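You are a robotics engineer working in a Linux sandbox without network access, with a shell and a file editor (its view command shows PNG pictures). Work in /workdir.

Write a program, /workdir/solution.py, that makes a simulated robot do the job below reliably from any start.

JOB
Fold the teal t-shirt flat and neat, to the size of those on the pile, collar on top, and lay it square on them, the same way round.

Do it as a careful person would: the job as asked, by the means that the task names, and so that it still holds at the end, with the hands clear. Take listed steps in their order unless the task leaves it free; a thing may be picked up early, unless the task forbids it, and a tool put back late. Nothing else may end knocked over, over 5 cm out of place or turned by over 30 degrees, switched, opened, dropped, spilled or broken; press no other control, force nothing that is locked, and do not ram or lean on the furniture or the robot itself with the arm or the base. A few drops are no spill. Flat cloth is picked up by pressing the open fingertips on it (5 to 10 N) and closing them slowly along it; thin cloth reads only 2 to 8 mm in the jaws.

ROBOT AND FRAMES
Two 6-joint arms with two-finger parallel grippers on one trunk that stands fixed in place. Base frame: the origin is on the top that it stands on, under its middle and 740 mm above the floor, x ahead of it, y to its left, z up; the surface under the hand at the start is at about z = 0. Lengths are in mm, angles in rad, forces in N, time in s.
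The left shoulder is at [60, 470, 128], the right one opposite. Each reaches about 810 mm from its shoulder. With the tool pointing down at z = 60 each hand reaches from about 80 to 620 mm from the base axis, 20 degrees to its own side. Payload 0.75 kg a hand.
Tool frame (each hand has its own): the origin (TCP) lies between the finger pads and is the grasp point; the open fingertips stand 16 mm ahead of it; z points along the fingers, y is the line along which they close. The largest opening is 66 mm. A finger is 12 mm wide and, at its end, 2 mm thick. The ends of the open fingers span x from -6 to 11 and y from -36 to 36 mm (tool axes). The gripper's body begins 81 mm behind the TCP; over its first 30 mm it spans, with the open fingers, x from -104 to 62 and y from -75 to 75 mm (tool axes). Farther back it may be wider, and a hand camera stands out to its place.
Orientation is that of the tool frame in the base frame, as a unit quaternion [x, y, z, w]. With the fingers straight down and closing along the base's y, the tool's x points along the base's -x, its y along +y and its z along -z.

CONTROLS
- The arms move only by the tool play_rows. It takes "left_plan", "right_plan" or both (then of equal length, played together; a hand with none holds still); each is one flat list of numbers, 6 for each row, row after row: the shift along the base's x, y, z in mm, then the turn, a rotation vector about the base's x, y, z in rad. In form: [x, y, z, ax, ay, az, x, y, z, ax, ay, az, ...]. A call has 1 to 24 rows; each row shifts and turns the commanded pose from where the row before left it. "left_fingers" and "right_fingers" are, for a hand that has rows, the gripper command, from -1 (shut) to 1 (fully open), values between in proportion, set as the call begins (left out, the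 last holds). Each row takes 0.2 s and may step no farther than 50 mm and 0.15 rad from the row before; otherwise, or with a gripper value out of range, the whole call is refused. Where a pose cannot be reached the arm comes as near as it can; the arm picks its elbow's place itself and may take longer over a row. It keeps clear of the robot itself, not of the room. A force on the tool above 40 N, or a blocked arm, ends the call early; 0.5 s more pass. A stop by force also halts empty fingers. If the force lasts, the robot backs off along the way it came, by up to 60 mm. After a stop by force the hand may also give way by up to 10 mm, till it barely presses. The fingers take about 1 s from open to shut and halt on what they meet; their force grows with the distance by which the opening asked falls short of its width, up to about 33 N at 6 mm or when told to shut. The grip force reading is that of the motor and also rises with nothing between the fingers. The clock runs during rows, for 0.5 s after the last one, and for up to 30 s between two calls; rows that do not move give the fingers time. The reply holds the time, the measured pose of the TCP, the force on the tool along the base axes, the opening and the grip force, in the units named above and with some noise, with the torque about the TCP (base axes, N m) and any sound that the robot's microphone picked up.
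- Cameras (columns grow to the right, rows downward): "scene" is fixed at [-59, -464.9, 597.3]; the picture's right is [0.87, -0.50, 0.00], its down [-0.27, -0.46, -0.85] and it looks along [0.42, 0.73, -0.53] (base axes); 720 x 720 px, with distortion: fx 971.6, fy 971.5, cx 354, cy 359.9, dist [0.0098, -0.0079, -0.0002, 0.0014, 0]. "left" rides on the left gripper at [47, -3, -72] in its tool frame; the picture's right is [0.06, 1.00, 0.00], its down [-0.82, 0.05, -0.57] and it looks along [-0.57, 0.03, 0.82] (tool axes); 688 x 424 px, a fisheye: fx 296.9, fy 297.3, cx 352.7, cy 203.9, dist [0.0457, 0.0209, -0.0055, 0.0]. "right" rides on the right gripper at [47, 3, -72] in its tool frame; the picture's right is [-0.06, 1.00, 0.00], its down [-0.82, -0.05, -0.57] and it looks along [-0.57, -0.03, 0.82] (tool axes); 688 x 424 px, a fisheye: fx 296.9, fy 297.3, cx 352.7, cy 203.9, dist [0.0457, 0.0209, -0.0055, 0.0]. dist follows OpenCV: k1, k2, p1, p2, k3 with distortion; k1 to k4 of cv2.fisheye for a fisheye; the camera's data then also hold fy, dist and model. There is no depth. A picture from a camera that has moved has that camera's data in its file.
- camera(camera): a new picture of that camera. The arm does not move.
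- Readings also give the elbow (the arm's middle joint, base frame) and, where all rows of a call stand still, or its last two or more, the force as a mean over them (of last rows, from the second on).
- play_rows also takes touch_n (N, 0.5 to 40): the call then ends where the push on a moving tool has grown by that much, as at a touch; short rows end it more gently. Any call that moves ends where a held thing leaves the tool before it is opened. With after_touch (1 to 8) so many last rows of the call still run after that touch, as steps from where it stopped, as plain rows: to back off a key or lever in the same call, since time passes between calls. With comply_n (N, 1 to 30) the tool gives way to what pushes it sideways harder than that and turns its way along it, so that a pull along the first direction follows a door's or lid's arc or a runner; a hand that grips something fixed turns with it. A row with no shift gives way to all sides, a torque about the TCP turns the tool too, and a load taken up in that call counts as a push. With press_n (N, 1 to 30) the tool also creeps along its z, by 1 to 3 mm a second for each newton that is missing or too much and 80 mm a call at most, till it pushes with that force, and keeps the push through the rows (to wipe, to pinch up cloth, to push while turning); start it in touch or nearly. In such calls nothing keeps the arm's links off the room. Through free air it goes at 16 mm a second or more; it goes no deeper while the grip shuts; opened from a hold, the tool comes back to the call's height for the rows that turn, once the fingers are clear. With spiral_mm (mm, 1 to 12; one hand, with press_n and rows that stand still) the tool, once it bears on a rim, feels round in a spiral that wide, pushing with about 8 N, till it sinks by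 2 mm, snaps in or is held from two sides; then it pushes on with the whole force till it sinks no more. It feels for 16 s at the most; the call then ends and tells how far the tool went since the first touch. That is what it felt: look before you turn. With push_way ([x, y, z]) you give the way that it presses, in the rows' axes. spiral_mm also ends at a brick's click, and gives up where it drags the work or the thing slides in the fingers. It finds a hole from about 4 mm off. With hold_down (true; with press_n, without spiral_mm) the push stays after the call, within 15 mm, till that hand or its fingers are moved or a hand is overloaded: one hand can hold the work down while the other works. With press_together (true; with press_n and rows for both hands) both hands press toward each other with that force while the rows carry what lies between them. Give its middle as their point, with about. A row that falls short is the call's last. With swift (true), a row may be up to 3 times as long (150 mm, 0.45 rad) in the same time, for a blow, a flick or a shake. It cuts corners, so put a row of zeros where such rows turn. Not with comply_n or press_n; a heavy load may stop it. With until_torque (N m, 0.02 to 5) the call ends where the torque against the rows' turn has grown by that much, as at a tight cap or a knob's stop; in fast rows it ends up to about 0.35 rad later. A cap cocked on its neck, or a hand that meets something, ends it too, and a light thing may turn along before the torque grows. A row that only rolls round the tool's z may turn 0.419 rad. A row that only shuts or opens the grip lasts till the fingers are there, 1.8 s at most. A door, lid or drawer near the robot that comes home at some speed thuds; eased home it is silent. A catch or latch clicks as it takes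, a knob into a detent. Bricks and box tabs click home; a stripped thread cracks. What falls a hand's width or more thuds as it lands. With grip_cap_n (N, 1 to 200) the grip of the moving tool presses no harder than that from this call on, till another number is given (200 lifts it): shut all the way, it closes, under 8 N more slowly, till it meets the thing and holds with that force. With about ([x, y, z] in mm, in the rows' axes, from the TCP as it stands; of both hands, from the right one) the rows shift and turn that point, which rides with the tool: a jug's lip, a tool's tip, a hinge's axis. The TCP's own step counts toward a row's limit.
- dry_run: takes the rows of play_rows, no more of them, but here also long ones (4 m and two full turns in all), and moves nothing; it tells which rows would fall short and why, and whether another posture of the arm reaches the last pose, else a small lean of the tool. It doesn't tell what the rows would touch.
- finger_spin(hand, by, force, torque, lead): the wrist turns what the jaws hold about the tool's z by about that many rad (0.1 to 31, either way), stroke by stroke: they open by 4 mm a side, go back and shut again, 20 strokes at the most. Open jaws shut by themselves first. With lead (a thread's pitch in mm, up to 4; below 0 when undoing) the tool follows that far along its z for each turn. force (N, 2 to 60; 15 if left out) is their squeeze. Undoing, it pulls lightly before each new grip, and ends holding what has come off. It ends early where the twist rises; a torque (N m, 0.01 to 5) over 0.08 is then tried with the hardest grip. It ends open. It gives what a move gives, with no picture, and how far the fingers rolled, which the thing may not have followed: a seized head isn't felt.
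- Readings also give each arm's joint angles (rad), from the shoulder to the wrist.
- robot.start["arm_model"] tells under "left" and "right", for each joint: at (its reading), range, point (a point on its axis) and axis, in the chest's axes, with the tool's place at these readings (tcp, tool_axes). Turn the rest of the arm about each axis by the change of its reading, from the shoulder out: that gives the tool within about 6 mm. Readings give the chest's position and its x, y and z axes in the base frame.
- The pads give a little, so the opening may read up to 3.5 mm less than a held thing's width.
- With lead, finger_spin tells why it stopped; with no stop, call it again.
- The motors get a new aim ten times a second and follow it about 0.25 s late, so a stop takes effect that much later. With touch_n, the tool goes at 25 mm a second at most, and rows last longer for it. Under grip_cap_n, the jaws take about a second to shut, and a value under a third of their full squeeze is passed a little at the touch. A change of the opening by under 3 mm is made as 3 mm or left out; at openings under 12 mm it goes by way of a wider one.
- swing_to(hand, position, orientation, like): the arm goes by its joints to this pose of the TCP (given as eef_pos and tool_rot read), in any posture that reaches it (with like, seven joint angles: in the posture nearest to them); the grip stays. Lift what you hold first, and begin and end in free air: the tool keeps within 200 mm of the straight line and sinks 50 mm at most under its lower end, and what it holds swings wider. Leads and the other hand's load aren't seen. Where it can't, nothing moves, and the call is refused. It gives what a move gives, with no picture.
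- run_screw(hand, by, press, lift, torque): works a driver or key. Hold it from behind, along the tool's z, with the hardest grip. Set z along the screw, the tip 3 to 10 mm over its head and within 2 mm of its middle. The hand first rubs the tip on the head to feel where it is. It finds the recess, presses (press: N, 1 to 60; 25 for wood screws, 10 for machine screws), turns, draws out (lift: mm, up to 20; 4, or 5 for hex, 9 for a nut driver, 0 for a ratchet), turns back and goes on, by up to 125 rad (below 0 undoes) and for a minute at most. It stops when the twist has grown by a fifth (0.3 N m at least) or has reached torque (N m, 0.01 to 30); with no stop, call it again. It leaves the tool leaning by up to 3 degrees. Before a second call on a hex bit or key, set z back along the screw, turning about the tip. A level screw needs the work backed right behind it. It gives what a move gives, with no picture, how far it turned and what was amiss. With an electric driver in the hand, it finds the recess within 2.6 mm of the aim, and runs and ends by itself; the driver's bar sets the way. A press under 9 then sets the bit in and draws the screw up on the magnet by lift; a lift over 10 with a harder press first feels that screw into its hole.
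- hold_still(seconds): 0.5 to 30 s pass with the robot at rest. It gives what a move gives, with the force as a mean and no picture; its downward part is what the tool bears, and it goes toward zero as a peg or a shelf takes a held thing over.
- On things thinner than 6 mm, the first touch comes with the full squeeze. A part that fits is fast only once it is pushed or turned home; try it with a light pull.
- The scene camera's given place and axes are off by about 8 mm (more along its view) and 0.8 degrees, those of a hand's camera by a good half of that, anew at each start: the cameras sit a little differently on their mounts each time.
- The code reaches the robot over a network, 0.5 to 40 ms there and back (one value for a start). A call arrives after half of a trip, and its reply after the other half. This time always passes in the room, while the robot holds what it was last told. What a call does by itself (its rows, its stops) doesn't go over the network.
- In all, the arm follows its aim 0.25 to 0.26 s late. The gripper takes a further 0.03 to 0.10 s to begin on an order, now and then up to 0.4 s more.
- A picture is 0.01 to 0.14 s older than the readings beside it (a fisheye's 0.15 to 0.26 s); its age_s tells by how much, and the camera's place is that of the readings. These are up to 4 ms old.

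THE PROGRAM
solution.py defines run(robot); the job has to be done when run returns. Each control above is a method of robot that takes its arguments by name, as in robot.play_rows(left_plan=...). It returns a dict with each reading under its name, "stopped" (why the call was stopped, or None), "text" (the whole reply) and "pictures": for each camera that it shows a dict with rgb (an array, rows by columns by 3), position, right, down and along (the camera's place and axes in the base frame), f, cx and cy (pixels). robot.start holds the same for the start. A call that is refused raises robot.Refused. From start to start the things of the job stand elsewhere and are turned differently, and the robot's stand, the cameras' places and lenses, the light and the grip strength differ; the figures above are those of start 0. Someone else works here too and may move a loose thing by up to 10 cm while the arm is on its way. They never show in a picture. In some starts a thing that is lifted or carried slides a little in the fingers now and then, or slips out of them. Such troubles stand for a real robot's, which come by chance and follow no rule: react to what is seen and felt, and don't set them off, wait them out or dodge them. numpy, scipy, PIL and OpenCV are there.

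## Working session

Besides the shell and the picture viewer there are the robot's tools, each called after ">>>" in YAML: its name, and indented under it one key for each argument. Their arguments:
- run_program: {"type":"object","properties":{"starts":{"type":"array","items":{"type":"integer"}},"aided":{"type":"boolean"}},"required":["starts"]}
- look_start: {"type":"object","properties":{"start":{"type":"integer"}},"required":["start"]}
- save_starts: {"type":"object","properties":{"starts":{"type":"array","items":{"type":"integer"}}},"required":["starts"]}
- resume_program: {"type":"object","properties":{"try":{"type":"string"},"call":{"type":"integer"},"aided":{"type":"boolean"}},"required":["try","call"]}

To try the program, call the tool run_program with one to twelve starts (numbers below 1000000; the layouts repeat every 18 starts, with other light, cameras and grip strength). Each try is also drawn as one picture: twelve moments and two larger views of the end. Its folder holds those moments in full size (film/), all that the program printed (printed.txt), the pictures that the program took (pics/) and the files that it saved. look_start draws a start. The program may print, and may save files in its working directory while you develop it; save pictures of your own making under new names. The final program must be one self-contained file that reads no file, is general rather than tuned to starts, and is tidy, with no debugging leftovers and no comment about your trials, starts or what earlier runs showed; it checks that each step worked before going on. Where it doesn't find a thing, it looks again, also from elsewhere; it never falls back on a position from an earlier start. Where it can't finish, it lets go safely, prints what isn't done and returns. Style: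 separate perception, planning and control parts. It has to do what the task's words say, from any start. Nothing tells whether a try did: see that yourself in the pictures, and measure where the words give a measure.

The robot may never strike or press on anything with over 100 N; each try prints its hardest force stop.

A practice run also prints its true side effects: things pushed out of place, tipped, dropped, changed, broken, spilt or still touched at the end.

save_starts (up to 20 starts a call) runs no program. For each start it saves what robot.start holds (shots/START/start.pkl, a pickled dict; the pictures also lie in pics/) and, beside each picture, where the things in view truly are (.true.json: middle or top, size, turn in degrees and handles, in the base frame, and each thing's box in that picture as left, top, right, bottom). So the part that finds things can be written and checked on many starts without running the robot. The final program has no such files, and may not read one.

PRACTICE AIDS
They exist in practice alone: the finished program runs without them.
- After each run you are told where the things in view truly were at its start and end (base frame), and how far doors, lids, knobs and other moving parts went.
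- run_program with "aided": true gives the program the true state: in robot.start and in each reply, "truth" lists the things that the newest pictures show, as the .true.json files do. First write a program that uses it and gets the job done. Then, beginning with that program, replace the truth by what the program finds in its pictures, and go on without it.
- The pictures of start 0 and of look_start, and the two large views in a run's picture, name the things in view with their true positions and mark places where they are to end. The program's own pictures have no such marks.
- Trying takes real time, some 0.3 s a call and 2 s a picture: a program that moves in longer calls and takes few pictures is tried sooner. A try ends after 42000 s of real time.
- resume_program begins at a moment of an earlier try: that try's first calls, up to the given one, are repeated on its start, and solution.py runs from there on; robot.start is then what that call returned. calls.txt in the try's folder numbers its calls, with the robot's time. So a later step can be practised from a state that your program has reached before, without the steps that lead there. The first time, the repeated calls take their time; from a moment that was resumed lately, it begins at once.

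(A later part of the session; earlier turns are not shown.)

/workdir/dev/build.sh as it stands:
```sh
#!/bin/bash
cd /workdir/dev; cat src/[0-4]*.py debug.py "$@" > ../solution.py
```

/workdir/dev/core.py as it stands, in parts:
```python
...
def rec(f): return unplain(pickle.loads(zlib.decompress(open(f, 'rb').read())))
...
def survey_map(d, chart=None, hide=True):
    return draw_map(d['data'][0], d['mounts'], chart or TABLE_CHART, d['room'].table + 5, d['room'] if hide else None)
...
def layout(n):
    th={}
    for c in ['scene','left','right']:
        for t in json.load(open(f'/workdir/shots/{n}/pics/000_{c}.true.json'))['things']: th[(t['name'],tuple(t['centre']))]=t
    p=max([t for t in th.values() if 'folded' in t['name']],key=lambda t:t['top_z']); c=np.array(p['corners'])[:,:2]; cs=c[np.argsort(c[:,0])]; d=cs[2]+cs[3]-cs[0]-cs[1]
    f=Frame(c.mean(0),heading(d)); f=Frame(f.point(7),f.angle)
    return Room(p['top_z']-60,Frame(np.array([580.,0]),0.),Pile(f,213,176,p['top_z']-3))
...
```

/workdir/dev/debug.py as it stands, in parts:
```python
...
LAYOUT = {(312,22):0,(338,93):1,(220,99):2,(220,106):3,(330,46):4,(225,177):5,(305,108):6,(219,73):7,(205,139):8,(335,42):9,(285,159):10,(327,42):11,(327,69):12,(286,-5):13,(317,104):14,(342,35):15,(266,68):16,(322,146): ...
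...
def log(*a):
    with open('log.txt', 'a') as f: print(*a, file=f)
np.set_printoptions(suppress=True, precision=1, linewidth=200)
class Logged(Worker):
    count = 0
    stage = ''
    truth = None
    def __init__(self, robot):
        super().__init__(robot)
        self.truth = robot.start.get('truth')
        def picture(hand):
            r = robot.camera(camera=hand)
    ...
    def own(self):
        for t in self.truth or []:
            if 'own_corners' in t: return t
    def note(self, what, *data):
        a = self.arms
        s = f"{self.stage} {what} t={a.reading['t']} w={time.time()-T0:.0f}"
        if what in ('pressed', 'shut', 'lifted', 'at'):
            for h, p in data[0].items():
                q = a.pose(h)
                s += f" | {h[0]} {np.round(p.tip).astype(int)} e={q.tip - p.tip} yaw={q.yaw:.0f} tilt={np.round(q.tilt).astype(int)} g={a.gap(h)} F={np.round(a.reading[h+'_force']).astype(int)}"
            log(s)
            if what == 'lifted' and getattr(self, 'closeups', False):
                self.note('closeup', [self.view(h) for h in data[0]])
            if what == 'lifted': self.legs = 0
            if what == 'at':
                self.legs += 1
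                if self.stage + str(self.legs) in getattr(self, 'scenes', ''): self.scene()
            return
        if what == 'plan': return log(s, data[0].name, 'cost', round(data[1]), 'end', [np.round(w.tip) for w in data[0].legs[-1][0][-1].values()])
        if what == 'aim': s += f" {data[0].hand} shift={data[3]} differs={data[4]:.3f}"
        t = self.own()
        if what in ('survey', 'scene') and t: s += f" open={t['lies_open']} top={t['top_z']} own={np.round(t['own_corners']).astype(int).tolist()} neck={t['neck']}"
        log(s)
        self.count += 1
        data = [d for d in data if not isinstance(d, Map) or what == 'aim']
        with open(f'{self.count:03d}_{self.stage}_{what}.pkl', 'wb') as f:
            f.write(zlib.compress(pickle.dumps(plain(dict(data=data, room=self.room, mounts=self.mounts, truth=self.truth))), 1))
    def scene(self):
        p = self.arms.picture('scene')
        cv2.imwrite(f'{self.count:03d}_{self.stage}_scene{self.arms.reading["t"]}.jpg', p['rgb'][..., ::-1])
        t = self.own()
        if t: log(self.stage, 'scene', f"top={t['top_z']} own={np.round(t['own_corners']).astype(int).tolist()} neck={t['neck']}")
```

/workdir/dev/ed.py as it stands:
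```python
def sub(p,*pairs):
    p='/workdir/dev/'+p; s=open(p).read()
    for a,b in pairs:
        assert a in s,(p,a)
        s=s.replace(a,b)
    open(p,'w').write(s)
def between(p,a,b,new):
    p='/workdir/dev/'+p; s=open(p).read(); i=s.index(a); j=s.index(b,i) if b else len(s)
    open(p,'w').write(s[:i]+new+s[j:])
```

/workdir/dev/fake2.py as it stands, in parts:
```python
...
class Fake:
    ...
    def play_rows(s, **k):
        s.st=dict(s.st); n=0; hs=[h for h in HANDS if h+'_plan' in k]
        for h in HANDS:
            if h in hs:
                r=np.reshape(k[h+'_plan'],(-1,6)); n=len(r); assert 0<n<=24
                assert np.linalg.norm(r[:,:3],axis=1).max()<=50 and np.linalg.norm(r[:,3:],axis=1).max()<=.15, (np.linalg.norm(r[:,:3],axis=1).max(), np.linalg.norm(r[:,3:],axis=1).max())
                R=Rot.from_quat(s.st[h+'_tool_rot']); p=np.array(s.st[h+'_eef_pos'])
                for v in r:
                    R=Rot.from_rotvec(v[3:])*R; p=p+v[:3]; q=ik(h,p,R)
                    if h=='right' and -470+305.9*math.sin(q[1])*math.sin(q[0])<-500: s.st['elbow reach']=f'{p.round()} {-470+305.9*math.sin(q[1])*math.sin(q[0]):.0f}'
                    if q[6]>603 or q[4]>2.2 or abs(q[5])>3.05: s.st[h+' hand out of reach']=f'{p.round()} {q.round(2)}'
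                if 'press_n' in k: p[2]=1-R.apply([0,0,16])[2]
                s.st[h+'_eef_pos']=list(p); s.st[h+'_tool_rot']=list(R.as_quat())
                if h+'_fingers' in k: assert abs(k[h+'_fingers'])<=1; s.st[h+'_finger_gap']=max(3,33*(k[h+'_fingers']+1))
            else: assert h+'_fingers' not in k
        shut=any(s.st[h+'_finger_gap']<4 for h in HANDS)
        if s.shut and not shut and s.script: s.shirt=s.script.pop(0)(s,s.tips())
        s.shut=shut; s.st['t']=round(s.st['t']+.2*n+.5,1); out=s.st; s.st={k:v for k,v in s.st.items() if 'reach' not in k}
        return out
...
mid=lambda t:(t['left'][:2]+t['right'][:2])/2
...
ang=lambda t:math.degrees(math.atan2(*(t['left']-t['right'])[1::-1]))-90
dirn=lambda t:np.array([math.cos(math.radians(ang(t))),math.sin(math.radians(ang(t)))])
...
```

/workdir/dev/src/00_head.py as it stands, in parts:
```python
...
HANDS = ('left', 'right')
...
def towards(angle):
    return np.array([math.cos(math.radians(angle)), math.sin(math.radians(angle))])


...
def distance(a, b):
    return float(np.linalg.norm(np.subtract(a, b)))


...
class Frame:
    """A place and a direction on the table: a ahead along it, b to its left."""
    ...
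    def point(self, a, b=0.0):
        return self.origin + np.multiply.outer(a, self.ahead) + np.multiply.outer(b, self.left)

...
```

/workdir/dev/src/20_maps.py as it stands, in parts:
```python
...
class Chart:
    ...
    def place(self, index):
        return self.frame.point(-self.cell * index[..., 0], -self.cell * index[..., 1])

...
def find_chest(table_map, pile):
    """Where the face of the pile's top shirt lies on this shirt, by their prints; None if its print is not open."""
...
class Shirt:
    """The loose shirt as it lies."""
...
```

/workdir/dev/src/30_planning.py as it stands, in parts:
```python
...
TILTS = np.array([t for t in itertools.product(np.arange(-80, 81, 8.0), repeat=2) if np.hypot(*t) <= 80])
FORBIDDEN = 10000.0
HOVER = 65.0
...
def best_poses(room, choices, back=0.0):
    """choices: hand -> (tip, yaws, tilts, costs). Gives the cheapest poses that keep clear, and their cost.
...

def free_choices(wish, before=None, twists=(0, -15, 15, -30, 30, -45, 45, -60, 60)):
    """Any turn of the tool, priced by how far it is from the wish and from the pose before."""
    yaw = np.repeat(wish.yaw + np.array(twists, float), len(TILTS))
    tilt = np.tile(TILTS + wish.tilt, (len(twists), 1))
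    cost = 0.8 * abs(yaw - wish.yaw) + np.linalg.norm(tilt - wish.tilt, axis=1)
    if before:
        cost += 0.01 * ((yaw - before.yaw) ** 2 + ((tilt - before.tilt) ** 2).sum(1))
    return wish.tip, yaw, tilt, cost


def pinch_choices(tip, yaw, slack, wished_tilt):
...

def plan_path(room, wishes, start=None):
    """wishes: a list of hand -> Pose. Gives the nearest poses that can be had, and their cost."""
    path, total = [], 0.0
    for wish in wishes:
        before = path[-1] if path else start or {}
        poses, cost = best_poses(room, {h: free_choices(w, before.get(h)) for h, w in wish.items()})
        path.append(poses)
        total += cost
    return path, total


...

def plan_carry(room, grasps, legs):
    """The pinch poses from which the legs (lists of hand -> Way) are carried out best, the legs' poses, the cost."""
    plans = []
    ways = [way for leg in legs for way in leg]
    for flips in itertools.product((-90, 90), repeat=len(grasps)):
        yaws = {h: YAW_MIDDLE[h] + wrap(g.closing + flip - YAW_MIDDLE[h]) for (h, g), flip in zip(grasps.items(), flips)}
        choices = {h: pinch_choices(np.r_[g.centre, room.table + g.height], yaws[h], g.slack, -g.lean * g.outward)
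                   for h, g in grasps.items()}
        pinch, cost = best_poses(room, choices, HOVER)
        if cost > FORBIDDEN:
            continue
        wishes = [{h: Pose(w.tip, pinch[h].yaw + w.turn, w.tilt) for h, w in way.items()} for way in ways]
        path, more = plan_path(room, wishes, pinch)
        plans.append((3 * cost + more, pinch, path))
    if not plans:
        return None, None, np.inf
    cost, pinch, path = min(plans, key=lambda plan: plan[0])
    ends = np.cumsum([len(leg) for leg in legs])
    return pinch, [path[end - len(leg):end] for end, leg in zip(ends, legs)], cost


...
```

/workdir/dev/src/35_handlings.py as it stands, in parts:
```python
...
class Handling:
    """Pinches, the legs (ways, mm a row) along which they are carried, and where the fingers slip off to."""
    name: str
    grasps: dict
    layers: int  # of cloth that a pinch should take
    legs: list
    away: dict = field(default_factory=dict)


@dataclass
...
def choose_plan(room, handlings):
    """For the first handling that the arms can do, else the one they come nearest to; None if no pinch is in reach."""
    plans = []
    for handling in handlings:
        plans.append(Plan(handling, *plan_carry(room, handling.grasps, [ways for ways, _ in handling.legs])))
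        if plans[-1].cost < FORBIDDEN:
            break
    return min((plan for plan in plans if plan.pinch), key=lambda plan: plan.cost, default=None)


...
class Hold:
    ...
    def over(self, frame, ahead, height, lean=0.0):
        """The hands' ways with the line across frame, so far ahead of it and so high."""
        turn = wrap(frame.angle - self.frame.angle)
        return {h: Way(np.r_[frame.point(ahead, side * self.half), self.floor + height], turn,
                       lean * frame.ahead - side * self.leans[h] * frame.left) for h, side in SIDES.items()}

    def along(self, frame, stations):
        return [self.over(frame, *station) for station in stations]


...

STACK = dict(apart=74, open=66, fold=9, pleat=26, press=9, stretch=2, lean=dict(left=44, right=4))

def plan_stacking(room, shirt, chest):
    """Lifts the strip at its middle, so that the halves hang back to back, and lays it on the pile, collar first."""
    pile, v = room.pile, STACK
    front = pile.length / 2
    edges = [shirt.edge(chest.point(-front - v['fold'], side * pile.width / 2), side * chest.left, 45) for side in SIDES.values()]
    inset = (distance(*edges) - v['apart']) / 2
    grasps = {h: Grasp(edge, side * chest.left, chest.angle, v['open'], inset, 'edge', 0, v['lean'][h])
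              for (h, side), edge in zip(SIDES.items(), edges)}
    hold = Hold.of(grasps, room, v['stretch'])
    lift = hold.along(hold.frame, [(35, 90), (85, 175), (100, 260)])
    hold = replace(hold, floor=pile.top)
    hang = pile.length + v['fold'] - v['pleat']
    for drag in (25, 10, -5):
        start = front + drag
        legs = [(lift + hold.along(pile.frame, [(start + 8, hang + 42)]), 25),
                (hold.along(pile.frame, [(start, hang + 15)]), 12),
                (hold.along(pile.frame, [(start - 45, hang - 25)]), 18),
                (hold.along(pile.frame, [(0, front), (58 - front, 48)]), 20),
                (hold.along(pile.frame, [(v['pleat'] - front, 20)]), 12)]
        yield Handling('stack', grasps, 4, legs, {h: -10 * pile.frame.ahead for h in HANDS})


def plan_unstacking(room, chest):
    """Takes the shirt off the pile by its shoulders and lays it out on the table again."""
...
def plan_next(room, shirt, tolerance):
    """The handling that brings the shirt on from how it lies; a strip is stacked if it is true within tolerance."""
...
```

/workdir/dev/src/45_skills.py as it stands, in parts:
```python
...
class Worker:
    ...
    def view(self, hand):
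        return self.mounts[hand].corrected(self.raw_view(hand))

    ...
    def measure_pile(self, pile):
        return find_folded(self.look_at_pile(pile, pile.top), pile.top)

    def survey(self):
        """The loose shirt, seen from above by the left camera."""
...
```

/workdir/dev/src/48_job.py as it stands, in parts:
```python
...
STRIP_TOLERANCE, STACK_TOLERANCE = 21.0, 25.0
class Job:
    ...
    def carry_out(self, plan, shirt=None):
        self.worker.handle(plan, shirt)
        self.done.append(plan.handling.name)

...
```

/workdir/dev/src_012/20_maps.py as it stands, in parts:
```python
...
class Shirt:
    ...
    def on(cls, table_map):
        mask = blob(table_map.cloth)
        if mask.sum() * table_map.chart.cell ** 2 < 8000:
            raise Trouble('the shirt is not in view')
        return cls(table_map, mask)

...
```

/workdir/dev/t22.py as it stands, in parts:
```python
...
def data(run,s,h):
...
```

View /workdir/tmp/m.jpg

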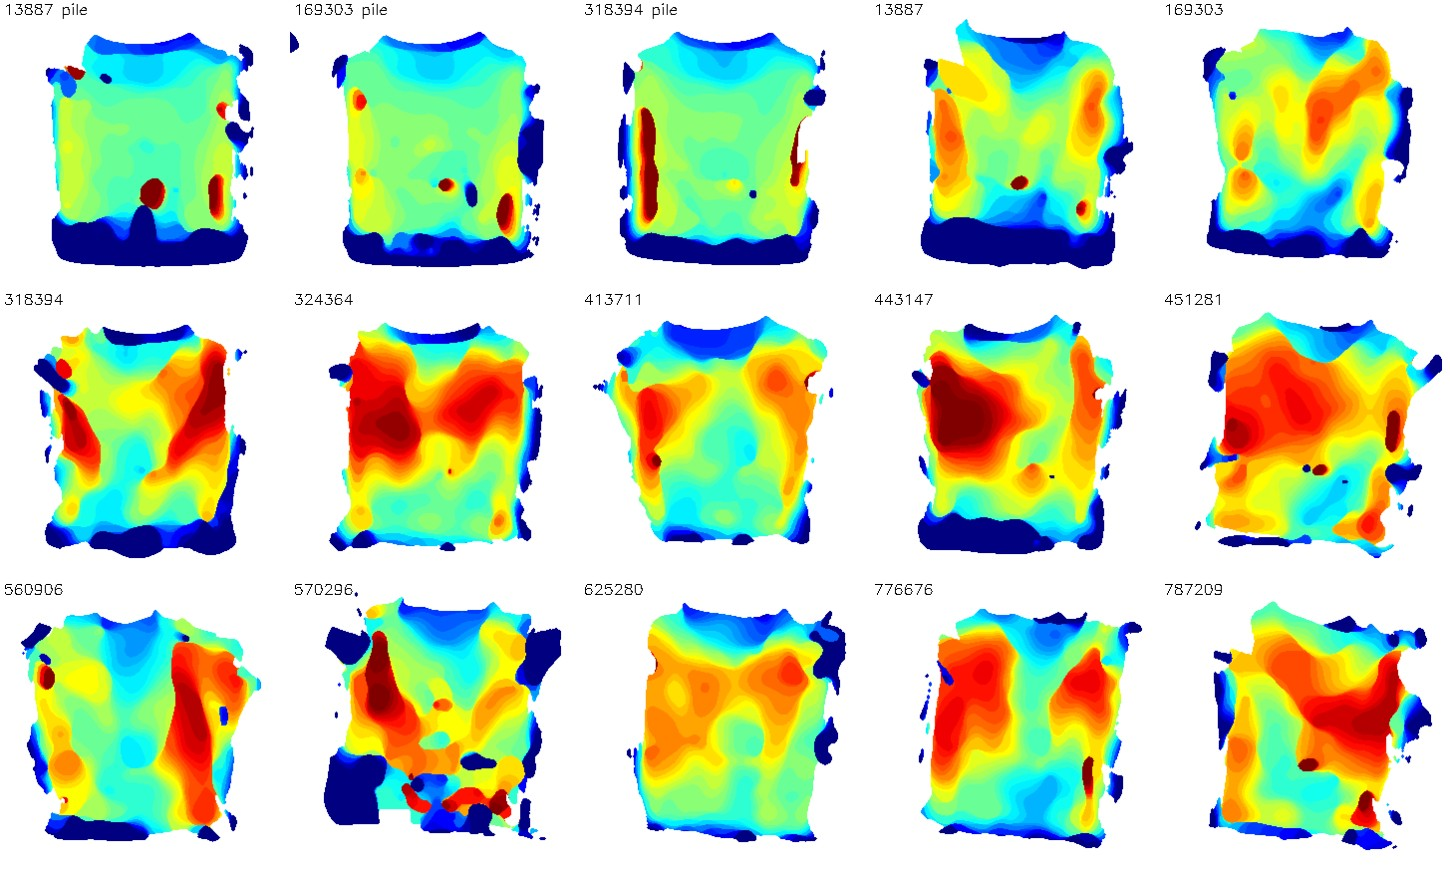

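```bash
cd /workdir/dev; python3 - <<'E'
from ed import *
sub('src/35_handlings.py',
("STACK = dict(apart=74,","STACK = dict(lift=[(35, 90), (85, 175), (100, 260)], apart=74,"),
("lift = hold.along(hold.frame, [(35, 90), (85, 175), (100, 260)])","lift = hold.along(hold.frame, v['lift'])"),
("legs = [(lift + hold.along(pile.frame, [(start + 8, hang + 42)]), 25),","legs = [(lift, 22), (hold.along(pile.frame, [(start + 8, hang + 42)]), 25),"))
sub('debug.py',
("""            if what == 'lifted' and getattr(self, 'closeups', False):
                self.note('closeup', [self.view(h) for h in data[0]])
            if what == 'lifted': self.legs = 0
""","""            if what == 'shut': self.legs = 0
"""),
("        if what == 'plan': return log(","        if what == 'plan': self.stage = STAGES[data[0].name]\n        if what == 'plan': return log("),
("class Logged(Worker):","""STAGES = dict(stretch='A', flatten='B', fold='J', stack='K', unstack='U', drag='D')
class LoggedJob(Job):
    def work_on_shirt(self):
        self.worker.stage = dict(stretch='B', flatten='J', fold='K', unstack='J').get((self.done or [''])[-1], 'A')
        super().work_on_shirt()
    def check_stack(self):
        self.worker.stage = 'Z'; self.worker.scene()
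        return super().check_stack()
def logged(name):
    f = globals()[name]
    def g(*a):
        r = f(*a); log('   ', name, np.round(r)); return r
    globals()[name] = g
logged('stacking_error'); logged('strip_error')
class Logged(Worker):"""))
E
cat > e13.py <<'E'

ORDER = [2, 3, 9, 12, 15, 16, 0, 1, 5, 6, 7, 11]
OLD = [(35, 90), (85, 175), (100, 260)]
PEEL = [(60, 24, -10), (100, 34, -15), (175, 74, -15), (220, 132), (222, 190), (205, 260)]
def run(robot):
    W = Logged(robot); W.scenes = 'K2 K3 U2'
    c = W.own()['centre'][:2]
    n = LAYOUT[min(LAYOUT, key=lambda q: distance(q, c))]
    k = ORDER.index(n) if n in ORDER else 0
    variants = [dict(lift=PEEL, apart=72), dict(lift=(OLD, PEEL)[k % 2], apart=(72, 88)[k % 2])]
    class J(LoggedJob):
        def work_on_shirt(self):
            global STACK_TOLERANCE, MOST_STACKINGS
            i = self.done.count('stack'); STACK.update(variants[i]); STACK_TOLERANCE = (0, 25)[i]; MOST_STACKINGS = 2
            if self.done[-1:] == ['fold']: log('variant', n, STACK['apart'], STACK['lift'][0])
            super().work_on_shirt()
    global MOST_STEPS
    MOST_STEPS = 10
    job = J(W); job.run(); print(''.join(STAGES[d] for d in job.done))
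E
./build.sh e13.py; cat > script.py <<'E'
SCRIPT=SCRIPT+[lambda s,t:('strip',mid(t)-180*dirn(t),ang(t),4)]+SCRIPT[2:]
E
(python3 fake2.py 3 & python3 fake2.py 2; wait); grep -v 'pressed\|shut\|aim\|scene' ../tmp/fake3/log.txt | sed 's/ F=\[[^]]*\]//g; s/ e=\[[^]]*\]//g; s/ g=3//g; s/open=.*//' | cut -c1-170 | tail -48 | head -30; grep 'plan\|!!' ../tmp/fake2/log.txt | cut -c1-150
```

```text
Trouble: the shirt is not in view
Trouble: the shirt is not where it was seen
Trouble: the shirt is not in view
Trouble: the shirt is not in view
Not done: the shirt is not folded and on the pile.
ABJKU
3 t 282.5 cpu 59
Trouble: the shirt is not where it was seen
Trouble: the shirt is not where it was seen
Trouble: the shirt is not where it was seen
Trouble: the shirt is not where it was seen
Not done: the shirt is not folded and on the pile.
ABJKU
2 t 317.4 cpu 60
 first t=10.8 w=2
 pile t=17.5 w=9
A survey t=25.6 w=11 
A plan t=25.6 w=14 stretch cost 101 end [array([480., 275.,  35.]), array([ 480., -175.,   35.])]
A at t=40.7 w=15 | l [120 115  26] yaw=-170 tilt=[0 0] | r [282  22  26] yaw=190 tilt=[-3 -1]
A at t=44.6 w=15 | l [210 276 370] yaw=-170 tilt=[8 0] | r [ 210 -176  370] yaw=190 tilt=[0 8]
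A at t=48.9 w=15 | l [480 276  35] yaw=-170 tilt=[0 0] | r [ 480 -176   35] yaw=190 tilt=[0 0]
A at t=49.8 w=15 | l [480 276  35] yaw=-170 tilt=[0 0] | r [ 480 -176   35] yaw=190 tilt=[0 0]
B survey t=65.4 w=17 
B plan t=65.4 w=21 flatten cost 569 end [array([102., 217.,  10.]), array([ 89., -81.,  10.])]
B at t=78.1 w=21 | l [224 201  26] yaw=-135 tilt=[0 0] | r [ 224 -102   26] yaw=-45 tilt=[0 0]
B at t=82.6 w=21 | l [527 201 440] yaw=-137 tilt=[ 40 -32] | r [ 513 -102  440] yaw=-47 tilt=[40 48]
B at t=88.8 w=21 | l [117 219  35] yaw=-138 tilt=[30 -1] | r [104 -84  35] yaw=-47 tilt=[22  7]
B at t=89.9 w=21 | l [102 219  10] yaw=-138 tilt=[30 -1] | r [ 89 -83  10] yaw=-48 tilt=[14 15]
J survey t=104.1 w=23 
    strip_error 151.0
J plan t=104.1 w=28 fold cost 711 end [array([511.,  45.,  16.]), array([120.,  11.,  16.])]
J at t=118.8 w=28 | l [476 -29  26] yaw=-182 tilt=[30 -1] | r [ 97 -18  26] yaw=-2 tilt=[-12   0]
J at t=122.5 w=28 | l [513  31 362] yaw=-175 tilt=[ 40 -40] | r [121  -3 362] yaw=5 tilt=[ 0 24]
J at t=123.6 w=28 | l [512  39 326] yaw=-175 tilt=[ 32 -32] | r [120   5 326] yaw=5 tilt=[ 0 16]
J at t=126.3 w=28 | l [498 195 180] yaw=-175 tilt=[8 0] | r [106 161 180] yaw=5 tilt=[ 0 32]
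J at t=129.0 w=28 | l [510  67  40] yaw=-175 tilt=[21  6] | r [118  33  40] yaw=5 tilt=[-3 30]
J at t=130.3 w=28 | l [512  45  16] yaw=-175 tilt=[13 -2] | r [120  11  16] yaw=5 tilt=[-3 30]
variant 3 72 (60, 24, -10)
K pile t=143.7 w=30
K survey t=151.8 w=32 
    strip_error 3.0
K plan t=151.8 w=46 stack cost 808 end [array([  95., -190.,   75.]), array([  64., -260.,   75.])]
K at t=175.4 w=46 | l [302 152  26] yaw=-85 tilt=[  4 -42] | r [308  78  26] yaw=-85 tilt=[-1  9]
K at t=180.1 w=46 | l [507 172 260] yaw=-85 tilt=[ 20 -44] | r [514  94 260] yaw=-85 tilt=[48 44]
A plan t=25.6 w=14 stretch cost 151 end [array([480., 355.,  35.]), array([480., -95.,  35.])]
B plan t=65.6 w=20 flatten cost 696 end [array([177., 286.,  10.]), array([112.,  -6.,  10.])]
J plan t=99.7 w=27 fold cost 687 end [array([511.,  45.,  16.]), array([120.,  11.,  16.])]
K plan t=147.2 w=36 stack cost 589 end [array([  30., -199.,   75.]), array([  57., -270.,   75.])]
Z plan t=197.5 w=42 unstack cost 533 end [array([516., 146.,  12.]), array([504.,  14.,  12.])]
J plan t=234.0 w=47 stretch cost 520 end [array([480., 355.,  35.]), array([480., -95.,  35.])]
J plan t=256.0 w=50 drag cost 100 end [array([260., 119.,  30.])]
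J plan t=278.5 w=53 drag cost 103 end [array([261., 143.,  30.])]
J plan t=301.0 w=58 stretch cost 495 end [array([480., 355.,  35.]), array([480., -95.,  35.])]
```

```bash
cd /workdir/dev; sed -i "s/max(3,33\*/max(6,33*/; s/_finger_gap'\]<4/_finger_gap']<7/" fake2.py
(python3 fake2.py 3 & python3 fake2.py 9; wait); grep '^[KUZ] \(at\|plan\)\|!!\|error' ../tmp/fake3/log.txt | sed 's/ F=\[[^]]*\]//g; s/ e=\[[^]]*\]//g; s/ g=6//g; s/open=.*//' | cut -c1-170 | head -20; grep 'plan\|!!' ../tmp/fake9/log.txt | cut -c1-150
```

```text
Not done: the shirt is on the pile, but was not seen to be neat.
ABJKUK
9 t 268.1 cpu 58
Not done: the shirt is on the pile, but was not seen to be neat.
ABJKUK
3 t 271.2 cpu 77
    strip_error 151.0
    strip_error 3.0
K plan t=151.8 w=47 stack cost 808 end [array([  95., -190.,   75.]), array([  64., -260.,   75.])]
K at t=162.8 w=47 | l [302 152  26] yaw=-85 tilt=[  4 -42] | r [308  78  26] yaw=-85 tilt=[-1  9]
K at t=167.5 w=47 | l [507 172 260] yaw=-85 tilt=[ 20 -44] | r [514  93 260] yaw=-85 tilt=[48 44]
K at t=172.4 w=47 | l [ 267 -264  291] yaw=-114 tilt=[ -2 -88] | r [ 235 -337  291] yaw=-114 tilt=[-14  20]
K at t=173.7 w=47 | l [ 259 -261  264] yaw=-114 tilt=[ -2 -80] | r [ 227 -334  264] yaw=-114 tilt=[-14   4]
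K at t=175.2 w=47 | l [ 218 -243  224] yaw=-114 tilt=[-10 -64] | r [ 186 -315  224] yaw=-114 tilt=[-22 -12]
K at t=177.7 w=47 | l [ 125 -202  103] yaw=-114 tilt=[-18 -40] | r [  93 -274  103] yaw=-114 tilt=[-38   4]
K at t=179.4 w=47 | l [  95 -189   75] yaw=-114 tilt=[-18 -40] | r [  63 -261   75] yaw=-114 tilt=[-38   4]
    stacking_error 17.0
Z plan t=191.4 w=53 unstack cost 11150 end [array([520., 156.,  12.]), array([520.,  24.,  12.])]
U at t=202.8 w=54 | l [ 257 -235   26] yaw=-89 tilt=[  1 -48] | r [ 203 -356   26] yaw=-109 tilt=[ -7 -20]
U at t=210.0 w=54 | l [120 156 415] yaw=-65 tilt=[ -8 -27] | r [120  24 415] yaw=-85 tilt=[-16  48]
U at t=215.3 w=54 | l [520 156  12] yaw=-65 tilt=[ 16 -35] | r [520  24  12] yaw=-85 tilt=[24 16]
U at t=216.2 w=54 | l [520 156  12] yaw=-65 tilt=[ 16 -35] | r [520  24  12] yaw=-85 tilt=[24 16]
    strip_error 4.0
K at t=240.3 w=70 | l [326 134  26] yaw=-90 tilt=[  0 -42] | r [326  44  26] yaw=-90 tilt=[0 3]
K at t=245.0 w=70 | l [533 136 260] yaw=-90 tilt=[ 32 -44] | r [533  42 260] yaw=-90 tilt=[40 36]
K at t=249.7 w=70 | l [ 270 -258  291] yaw=-114 tilt=[  6 -80] | r [ 232 -343  291] yaw=-114 tilt=[-14  12]
A plan t=26.2 w=15 stretch cost 192 end [array([440., 285.,  35.]), array([ 440., -165.,   35.])]
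B plan t=65.3 w=22 flatten cost 557 end [array([ 95., 210.,  10.]), array([ 95., -90.,  10.])]
J plan t=103.8 w=30 fold cost 703 end [array([511.,  45.,  16.]), array([120.,  11.,  16.])]
K plan t=150.7 w=39 stack cost 814 end [array([  21., -174.,   75.]), array([  -4., -246.,   75.])]
Z plan t=190.5 w=45 unstack cost 11226 end [array([520., 156.,  12.]), array([520.,  24.,  12.])]
J plan t=227.4 w=52 stack cost 487 end [array([  21., -174.,   75.]), array([  -4., -246.,   75.])]
```

```bash
cd /workdir/dev; python3 - <<'E'
from ed import *
sub('src/30_planning.py',
("def free_choices(wish, before=None, twists=(0, -15, 15, -30, 30, -45, 45, -60, 60)):","def free_choices(wish, before, firm):"),
('''and from the pose before."""
    yaw = np.repeat(wish.yaw + np.array(twists, float), len(TILTS))
    tilt = np.tile(TILTS + wish.tilt, (len(twists), 1))
    cost = 0.8 * abs(yaw - wish.yaw) + np.linalg.norm(tilt - wish.tilt, axis=1)
''','''and from the pose before.

    firm is a further price on the lean that would turn held cloth within its own plane.
    """
    yaw = np.repeat(wish.yaw + TWISTS, len(TILTS))
    tilt = np.tile(TILTS + wish.tilt, (len(TWISTS), 1))
    cost = 0.8 * abs(yaw - wish.yaw) + np.linalg.norm(tilt - wish.tilt, axis=1)
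    cost += firm * abs((tilt - wish.tilt) @ towards(wish.yaw))
'''),
("FORBIDDEN =","TWISTS = np.array([0, -15, 15, -30, 30, -45, 45, -60, 60], float)\nFORBIDDEN ="),
("def plan_path(room, wishes, start=None):","def plan_path(room, wishes, start=None, firm=0.0):"),
("free_choices(w, before.get(h))","free_choices(w, before.get(h), firm)"),
("def plan_carry(room, grasps, legs):","def plan_carry(room, grasps, legs, firm):"),
("plan_path(room, wishes, pinch)","plan_path(room, wishes, pinch, firm)"))
sub('src/35_handlings.py',
("    away: dict = field(default_factory=dict)\n","    away: dict = field(default_factory=dict)\n    firm: float = 0.0\n"),
("for ways, _ in handling.legs])","for ways, _ in handling.legs], handling.firm)"),
("{h: -10 * pile.frame.ahead for h in HANDS})","{h: -10 * pile.frame.ahead for h in HANDS}, 1.0)"))
sub('src/48_job.py',
("""        if self.done[-1:] == ['fold']:
            self.room.pile = self.worker.measure_pile(self.room.pile)
        shirt = self.worker.survey()
        refolds = max(self.done.count('fold') - self.done.count('stack') - 1, 0)
        self.carry_out(plan_next(self.room, shirt, STRIP_TOLERANCE + 4 * refolds), shirt)
""","""        tolerance = 0.0
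        if self.done[-1:] == ['fold']:
            self.room.pile = self.worker.measure_pile(self.room.pile)
            tolerance = STRIP_TOLERANCE + 4 * (self.done.count('fold') - self.done.count('stack') - 1)
        shirt = self.worker.survey()
        self.carry_out(plan_next(self.room, shirt, tolerance), shirt)
"""))
sub('e13.py',("(175, 74, -15), (220, 132), (222, 190), (205, 260)]","(170, 76), (180, 138), (165, 200), (120, 260)]"))
E
cat > t10.py <<'E'
exec(open('/workdir/dev/core.py').read())
d=rec(glob.glob('/workdir/runs/012_start318394/*K_survey.pkl')[0]); m=survey_map(d); sh=Shirt.on(m); ch=find_chest(m,d['room'].pile)
STACK.update(lift=[(60, 24, -10), (100, 34, -15), (170, 76), (180, 138), (165, 200), (120, 260)])
def tell(room,P):
    print(P.handling.name,round(P.cost))
    for p in [P.pinch]+sum(P.paths,[]):
        c=best_poses(room,{h:(q.tip,np.array([q.yaw]),q.tilt[None],np.zeros(1)) for h,q in p.items()})[1]
        print('  ',round(c),' '.join(f"{p[k].tip.round().astype(int)} {p[k].yaw:.0f}{p[k].tilt.round().astype(int)}" for k in HANDS))
for n in sys.argv[2:]:
    room=layout(int(n))
    if 'K' in sys.argv[1]: tell(room,choose_plan(room,plan_stacking(room,sh,ch)))
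    if 'U' in sys.argv[1]: tell(room,choose_plan(room,plan_unstacking(room,room.pile.frame)))
    if 'u' in sys.argv[1]: P=choose_plan(room,plan_unstacking(room,room.pile.frame)); print(n,P and round(P.cost),end=' | ')
E
python3 t10.py KU 3; python3 t10.py u $(seq 0 17)
```

```text
stack 881
   1 [313 132  -6] -84[  4 -42] [320  58  -6] -84[-1  6]
   0 [372 140  18] -84[ -5 -45] [380  62  18] -84[ 6 11]
   0 [412 144  28] -84[-10 -45] [420  67  28] -84[ 9 18]
   1 [482 151  70] -84[  5 -44] [490  74  70] -84[32 20]
   7 [492 153 132] -84[  5 -44] [500  75 132] -84[40 20]
   0 [477 151 194] -84[  5 -44] [485  73 194] -84[48 20]
   0 [432 146 254] -84[  5 -44] [440  69 254] -84[48 20]
   8 [ 264 -264  289] -114[ 38 -72] [ 232 -335  289] -114[-14  12]
   11 [ 256 -261  262] -114[ 14 -72] [ 224 -332  262] -114[-14  12]
   8 [ 215 -243  222] -114[ 14 -56] [ 183 -314  222] -114[-30  20]
   8 [ 164 -220  158] -114[-10 -48] [ 132 -291  158] -114[-38  12]
   0 [ 119 -200   99] -114[-18 -40] [  87 -271   99] -114[-38   4]
   0 [  90 -187   71] -114[-18 -40] [  58 -258   71] -114[-38   4]
unstack 11119
   6 [ 243 -225   73] -99[ -8 -47] [ 189 -346   73] -104[ -4 -17]
   8 [ 211 -211  183] -99[ -6 -48] [ 157 -331  183] -104[-24 -16]
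   10308 [ 179 -197  293] -99[-14 -56] [ 125 -317  293] -104[-48  16]
   0 [226 -17 473] -75[ -8 -59] [ 226 -149  473] -80[-24  40]
   0 [150 156 473] -75[  0 -35] [150  24 473] -80[-16  56]
   6 [120 156 409] -75[ -8 -27] [120  24 409] -80[-8 40]
   0 [165 156 359] -75[  0 -19] [165  24 359] -80[ 0 32]
   0 [320 156 184] -75[  0 -35] [320  24 184] -80[8 8]
   7 [500 156  29] -75[  8 -35] [500  24  29] -80[16 16]
   10 [520 156   6] -75[ 16 -35] [520  24   6] -80[24 16]
0 566 | 1 454 | 2 536 | 3 11119 | 4 462 | 5 525 | 6 524 | 7 467 | 8 468 | 9 11216 | 10 477 | 11 10624 | 12 10751 | 13 10938 | 14 443 | 15 11076 | 16 10938 | 17 546 | 
```

```bash
cd /workdir/dev; python3 - <<'E'
from ed import *
between('src/35_handlings.py',"    lift = hold.along(hold.frame, [(-35, top + 110)","    lift += hold.along(place, [(30 - length","""    start, goal = hold.frame.point(-40), place.point(-220)
    lift = [hold.over(Frame(start + part * (goal - start), hold.frame.angle), 0, top + height)
            for part, height in ((0, 110), (0.15, 220), (0.5, length))]
""")
E
python3 t10.py u 3 9 11 12 13 15 16; ./build.sh e13.py; python3 fake2.py 5; grep error ../tmp/fake5/log.txt; python3 -c "
import random; random.seed(13); print([18*random.randrange(100,55000)+n for n in [2, 3, 9, 12, 15, 16, 0, 1, 5, 6, 7, 11]])"
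```

```text
3 784 | 9 816 | 11 539 | 12 604 | 13 598 | 15 732 | 16 619 | Done.
ABJKUJK
5 t 310.1 cpu 53
    strip_error 152.0
    strip_error 3.0
    stacking_error 17.0
    strip_error 5.0
    strip_error 3.0
    stacking_error 16.0
[307334, 344793, 810171, 808770, 947895, 220894, 770940, 273763, 787667, 175398, 267415, 757901]
```

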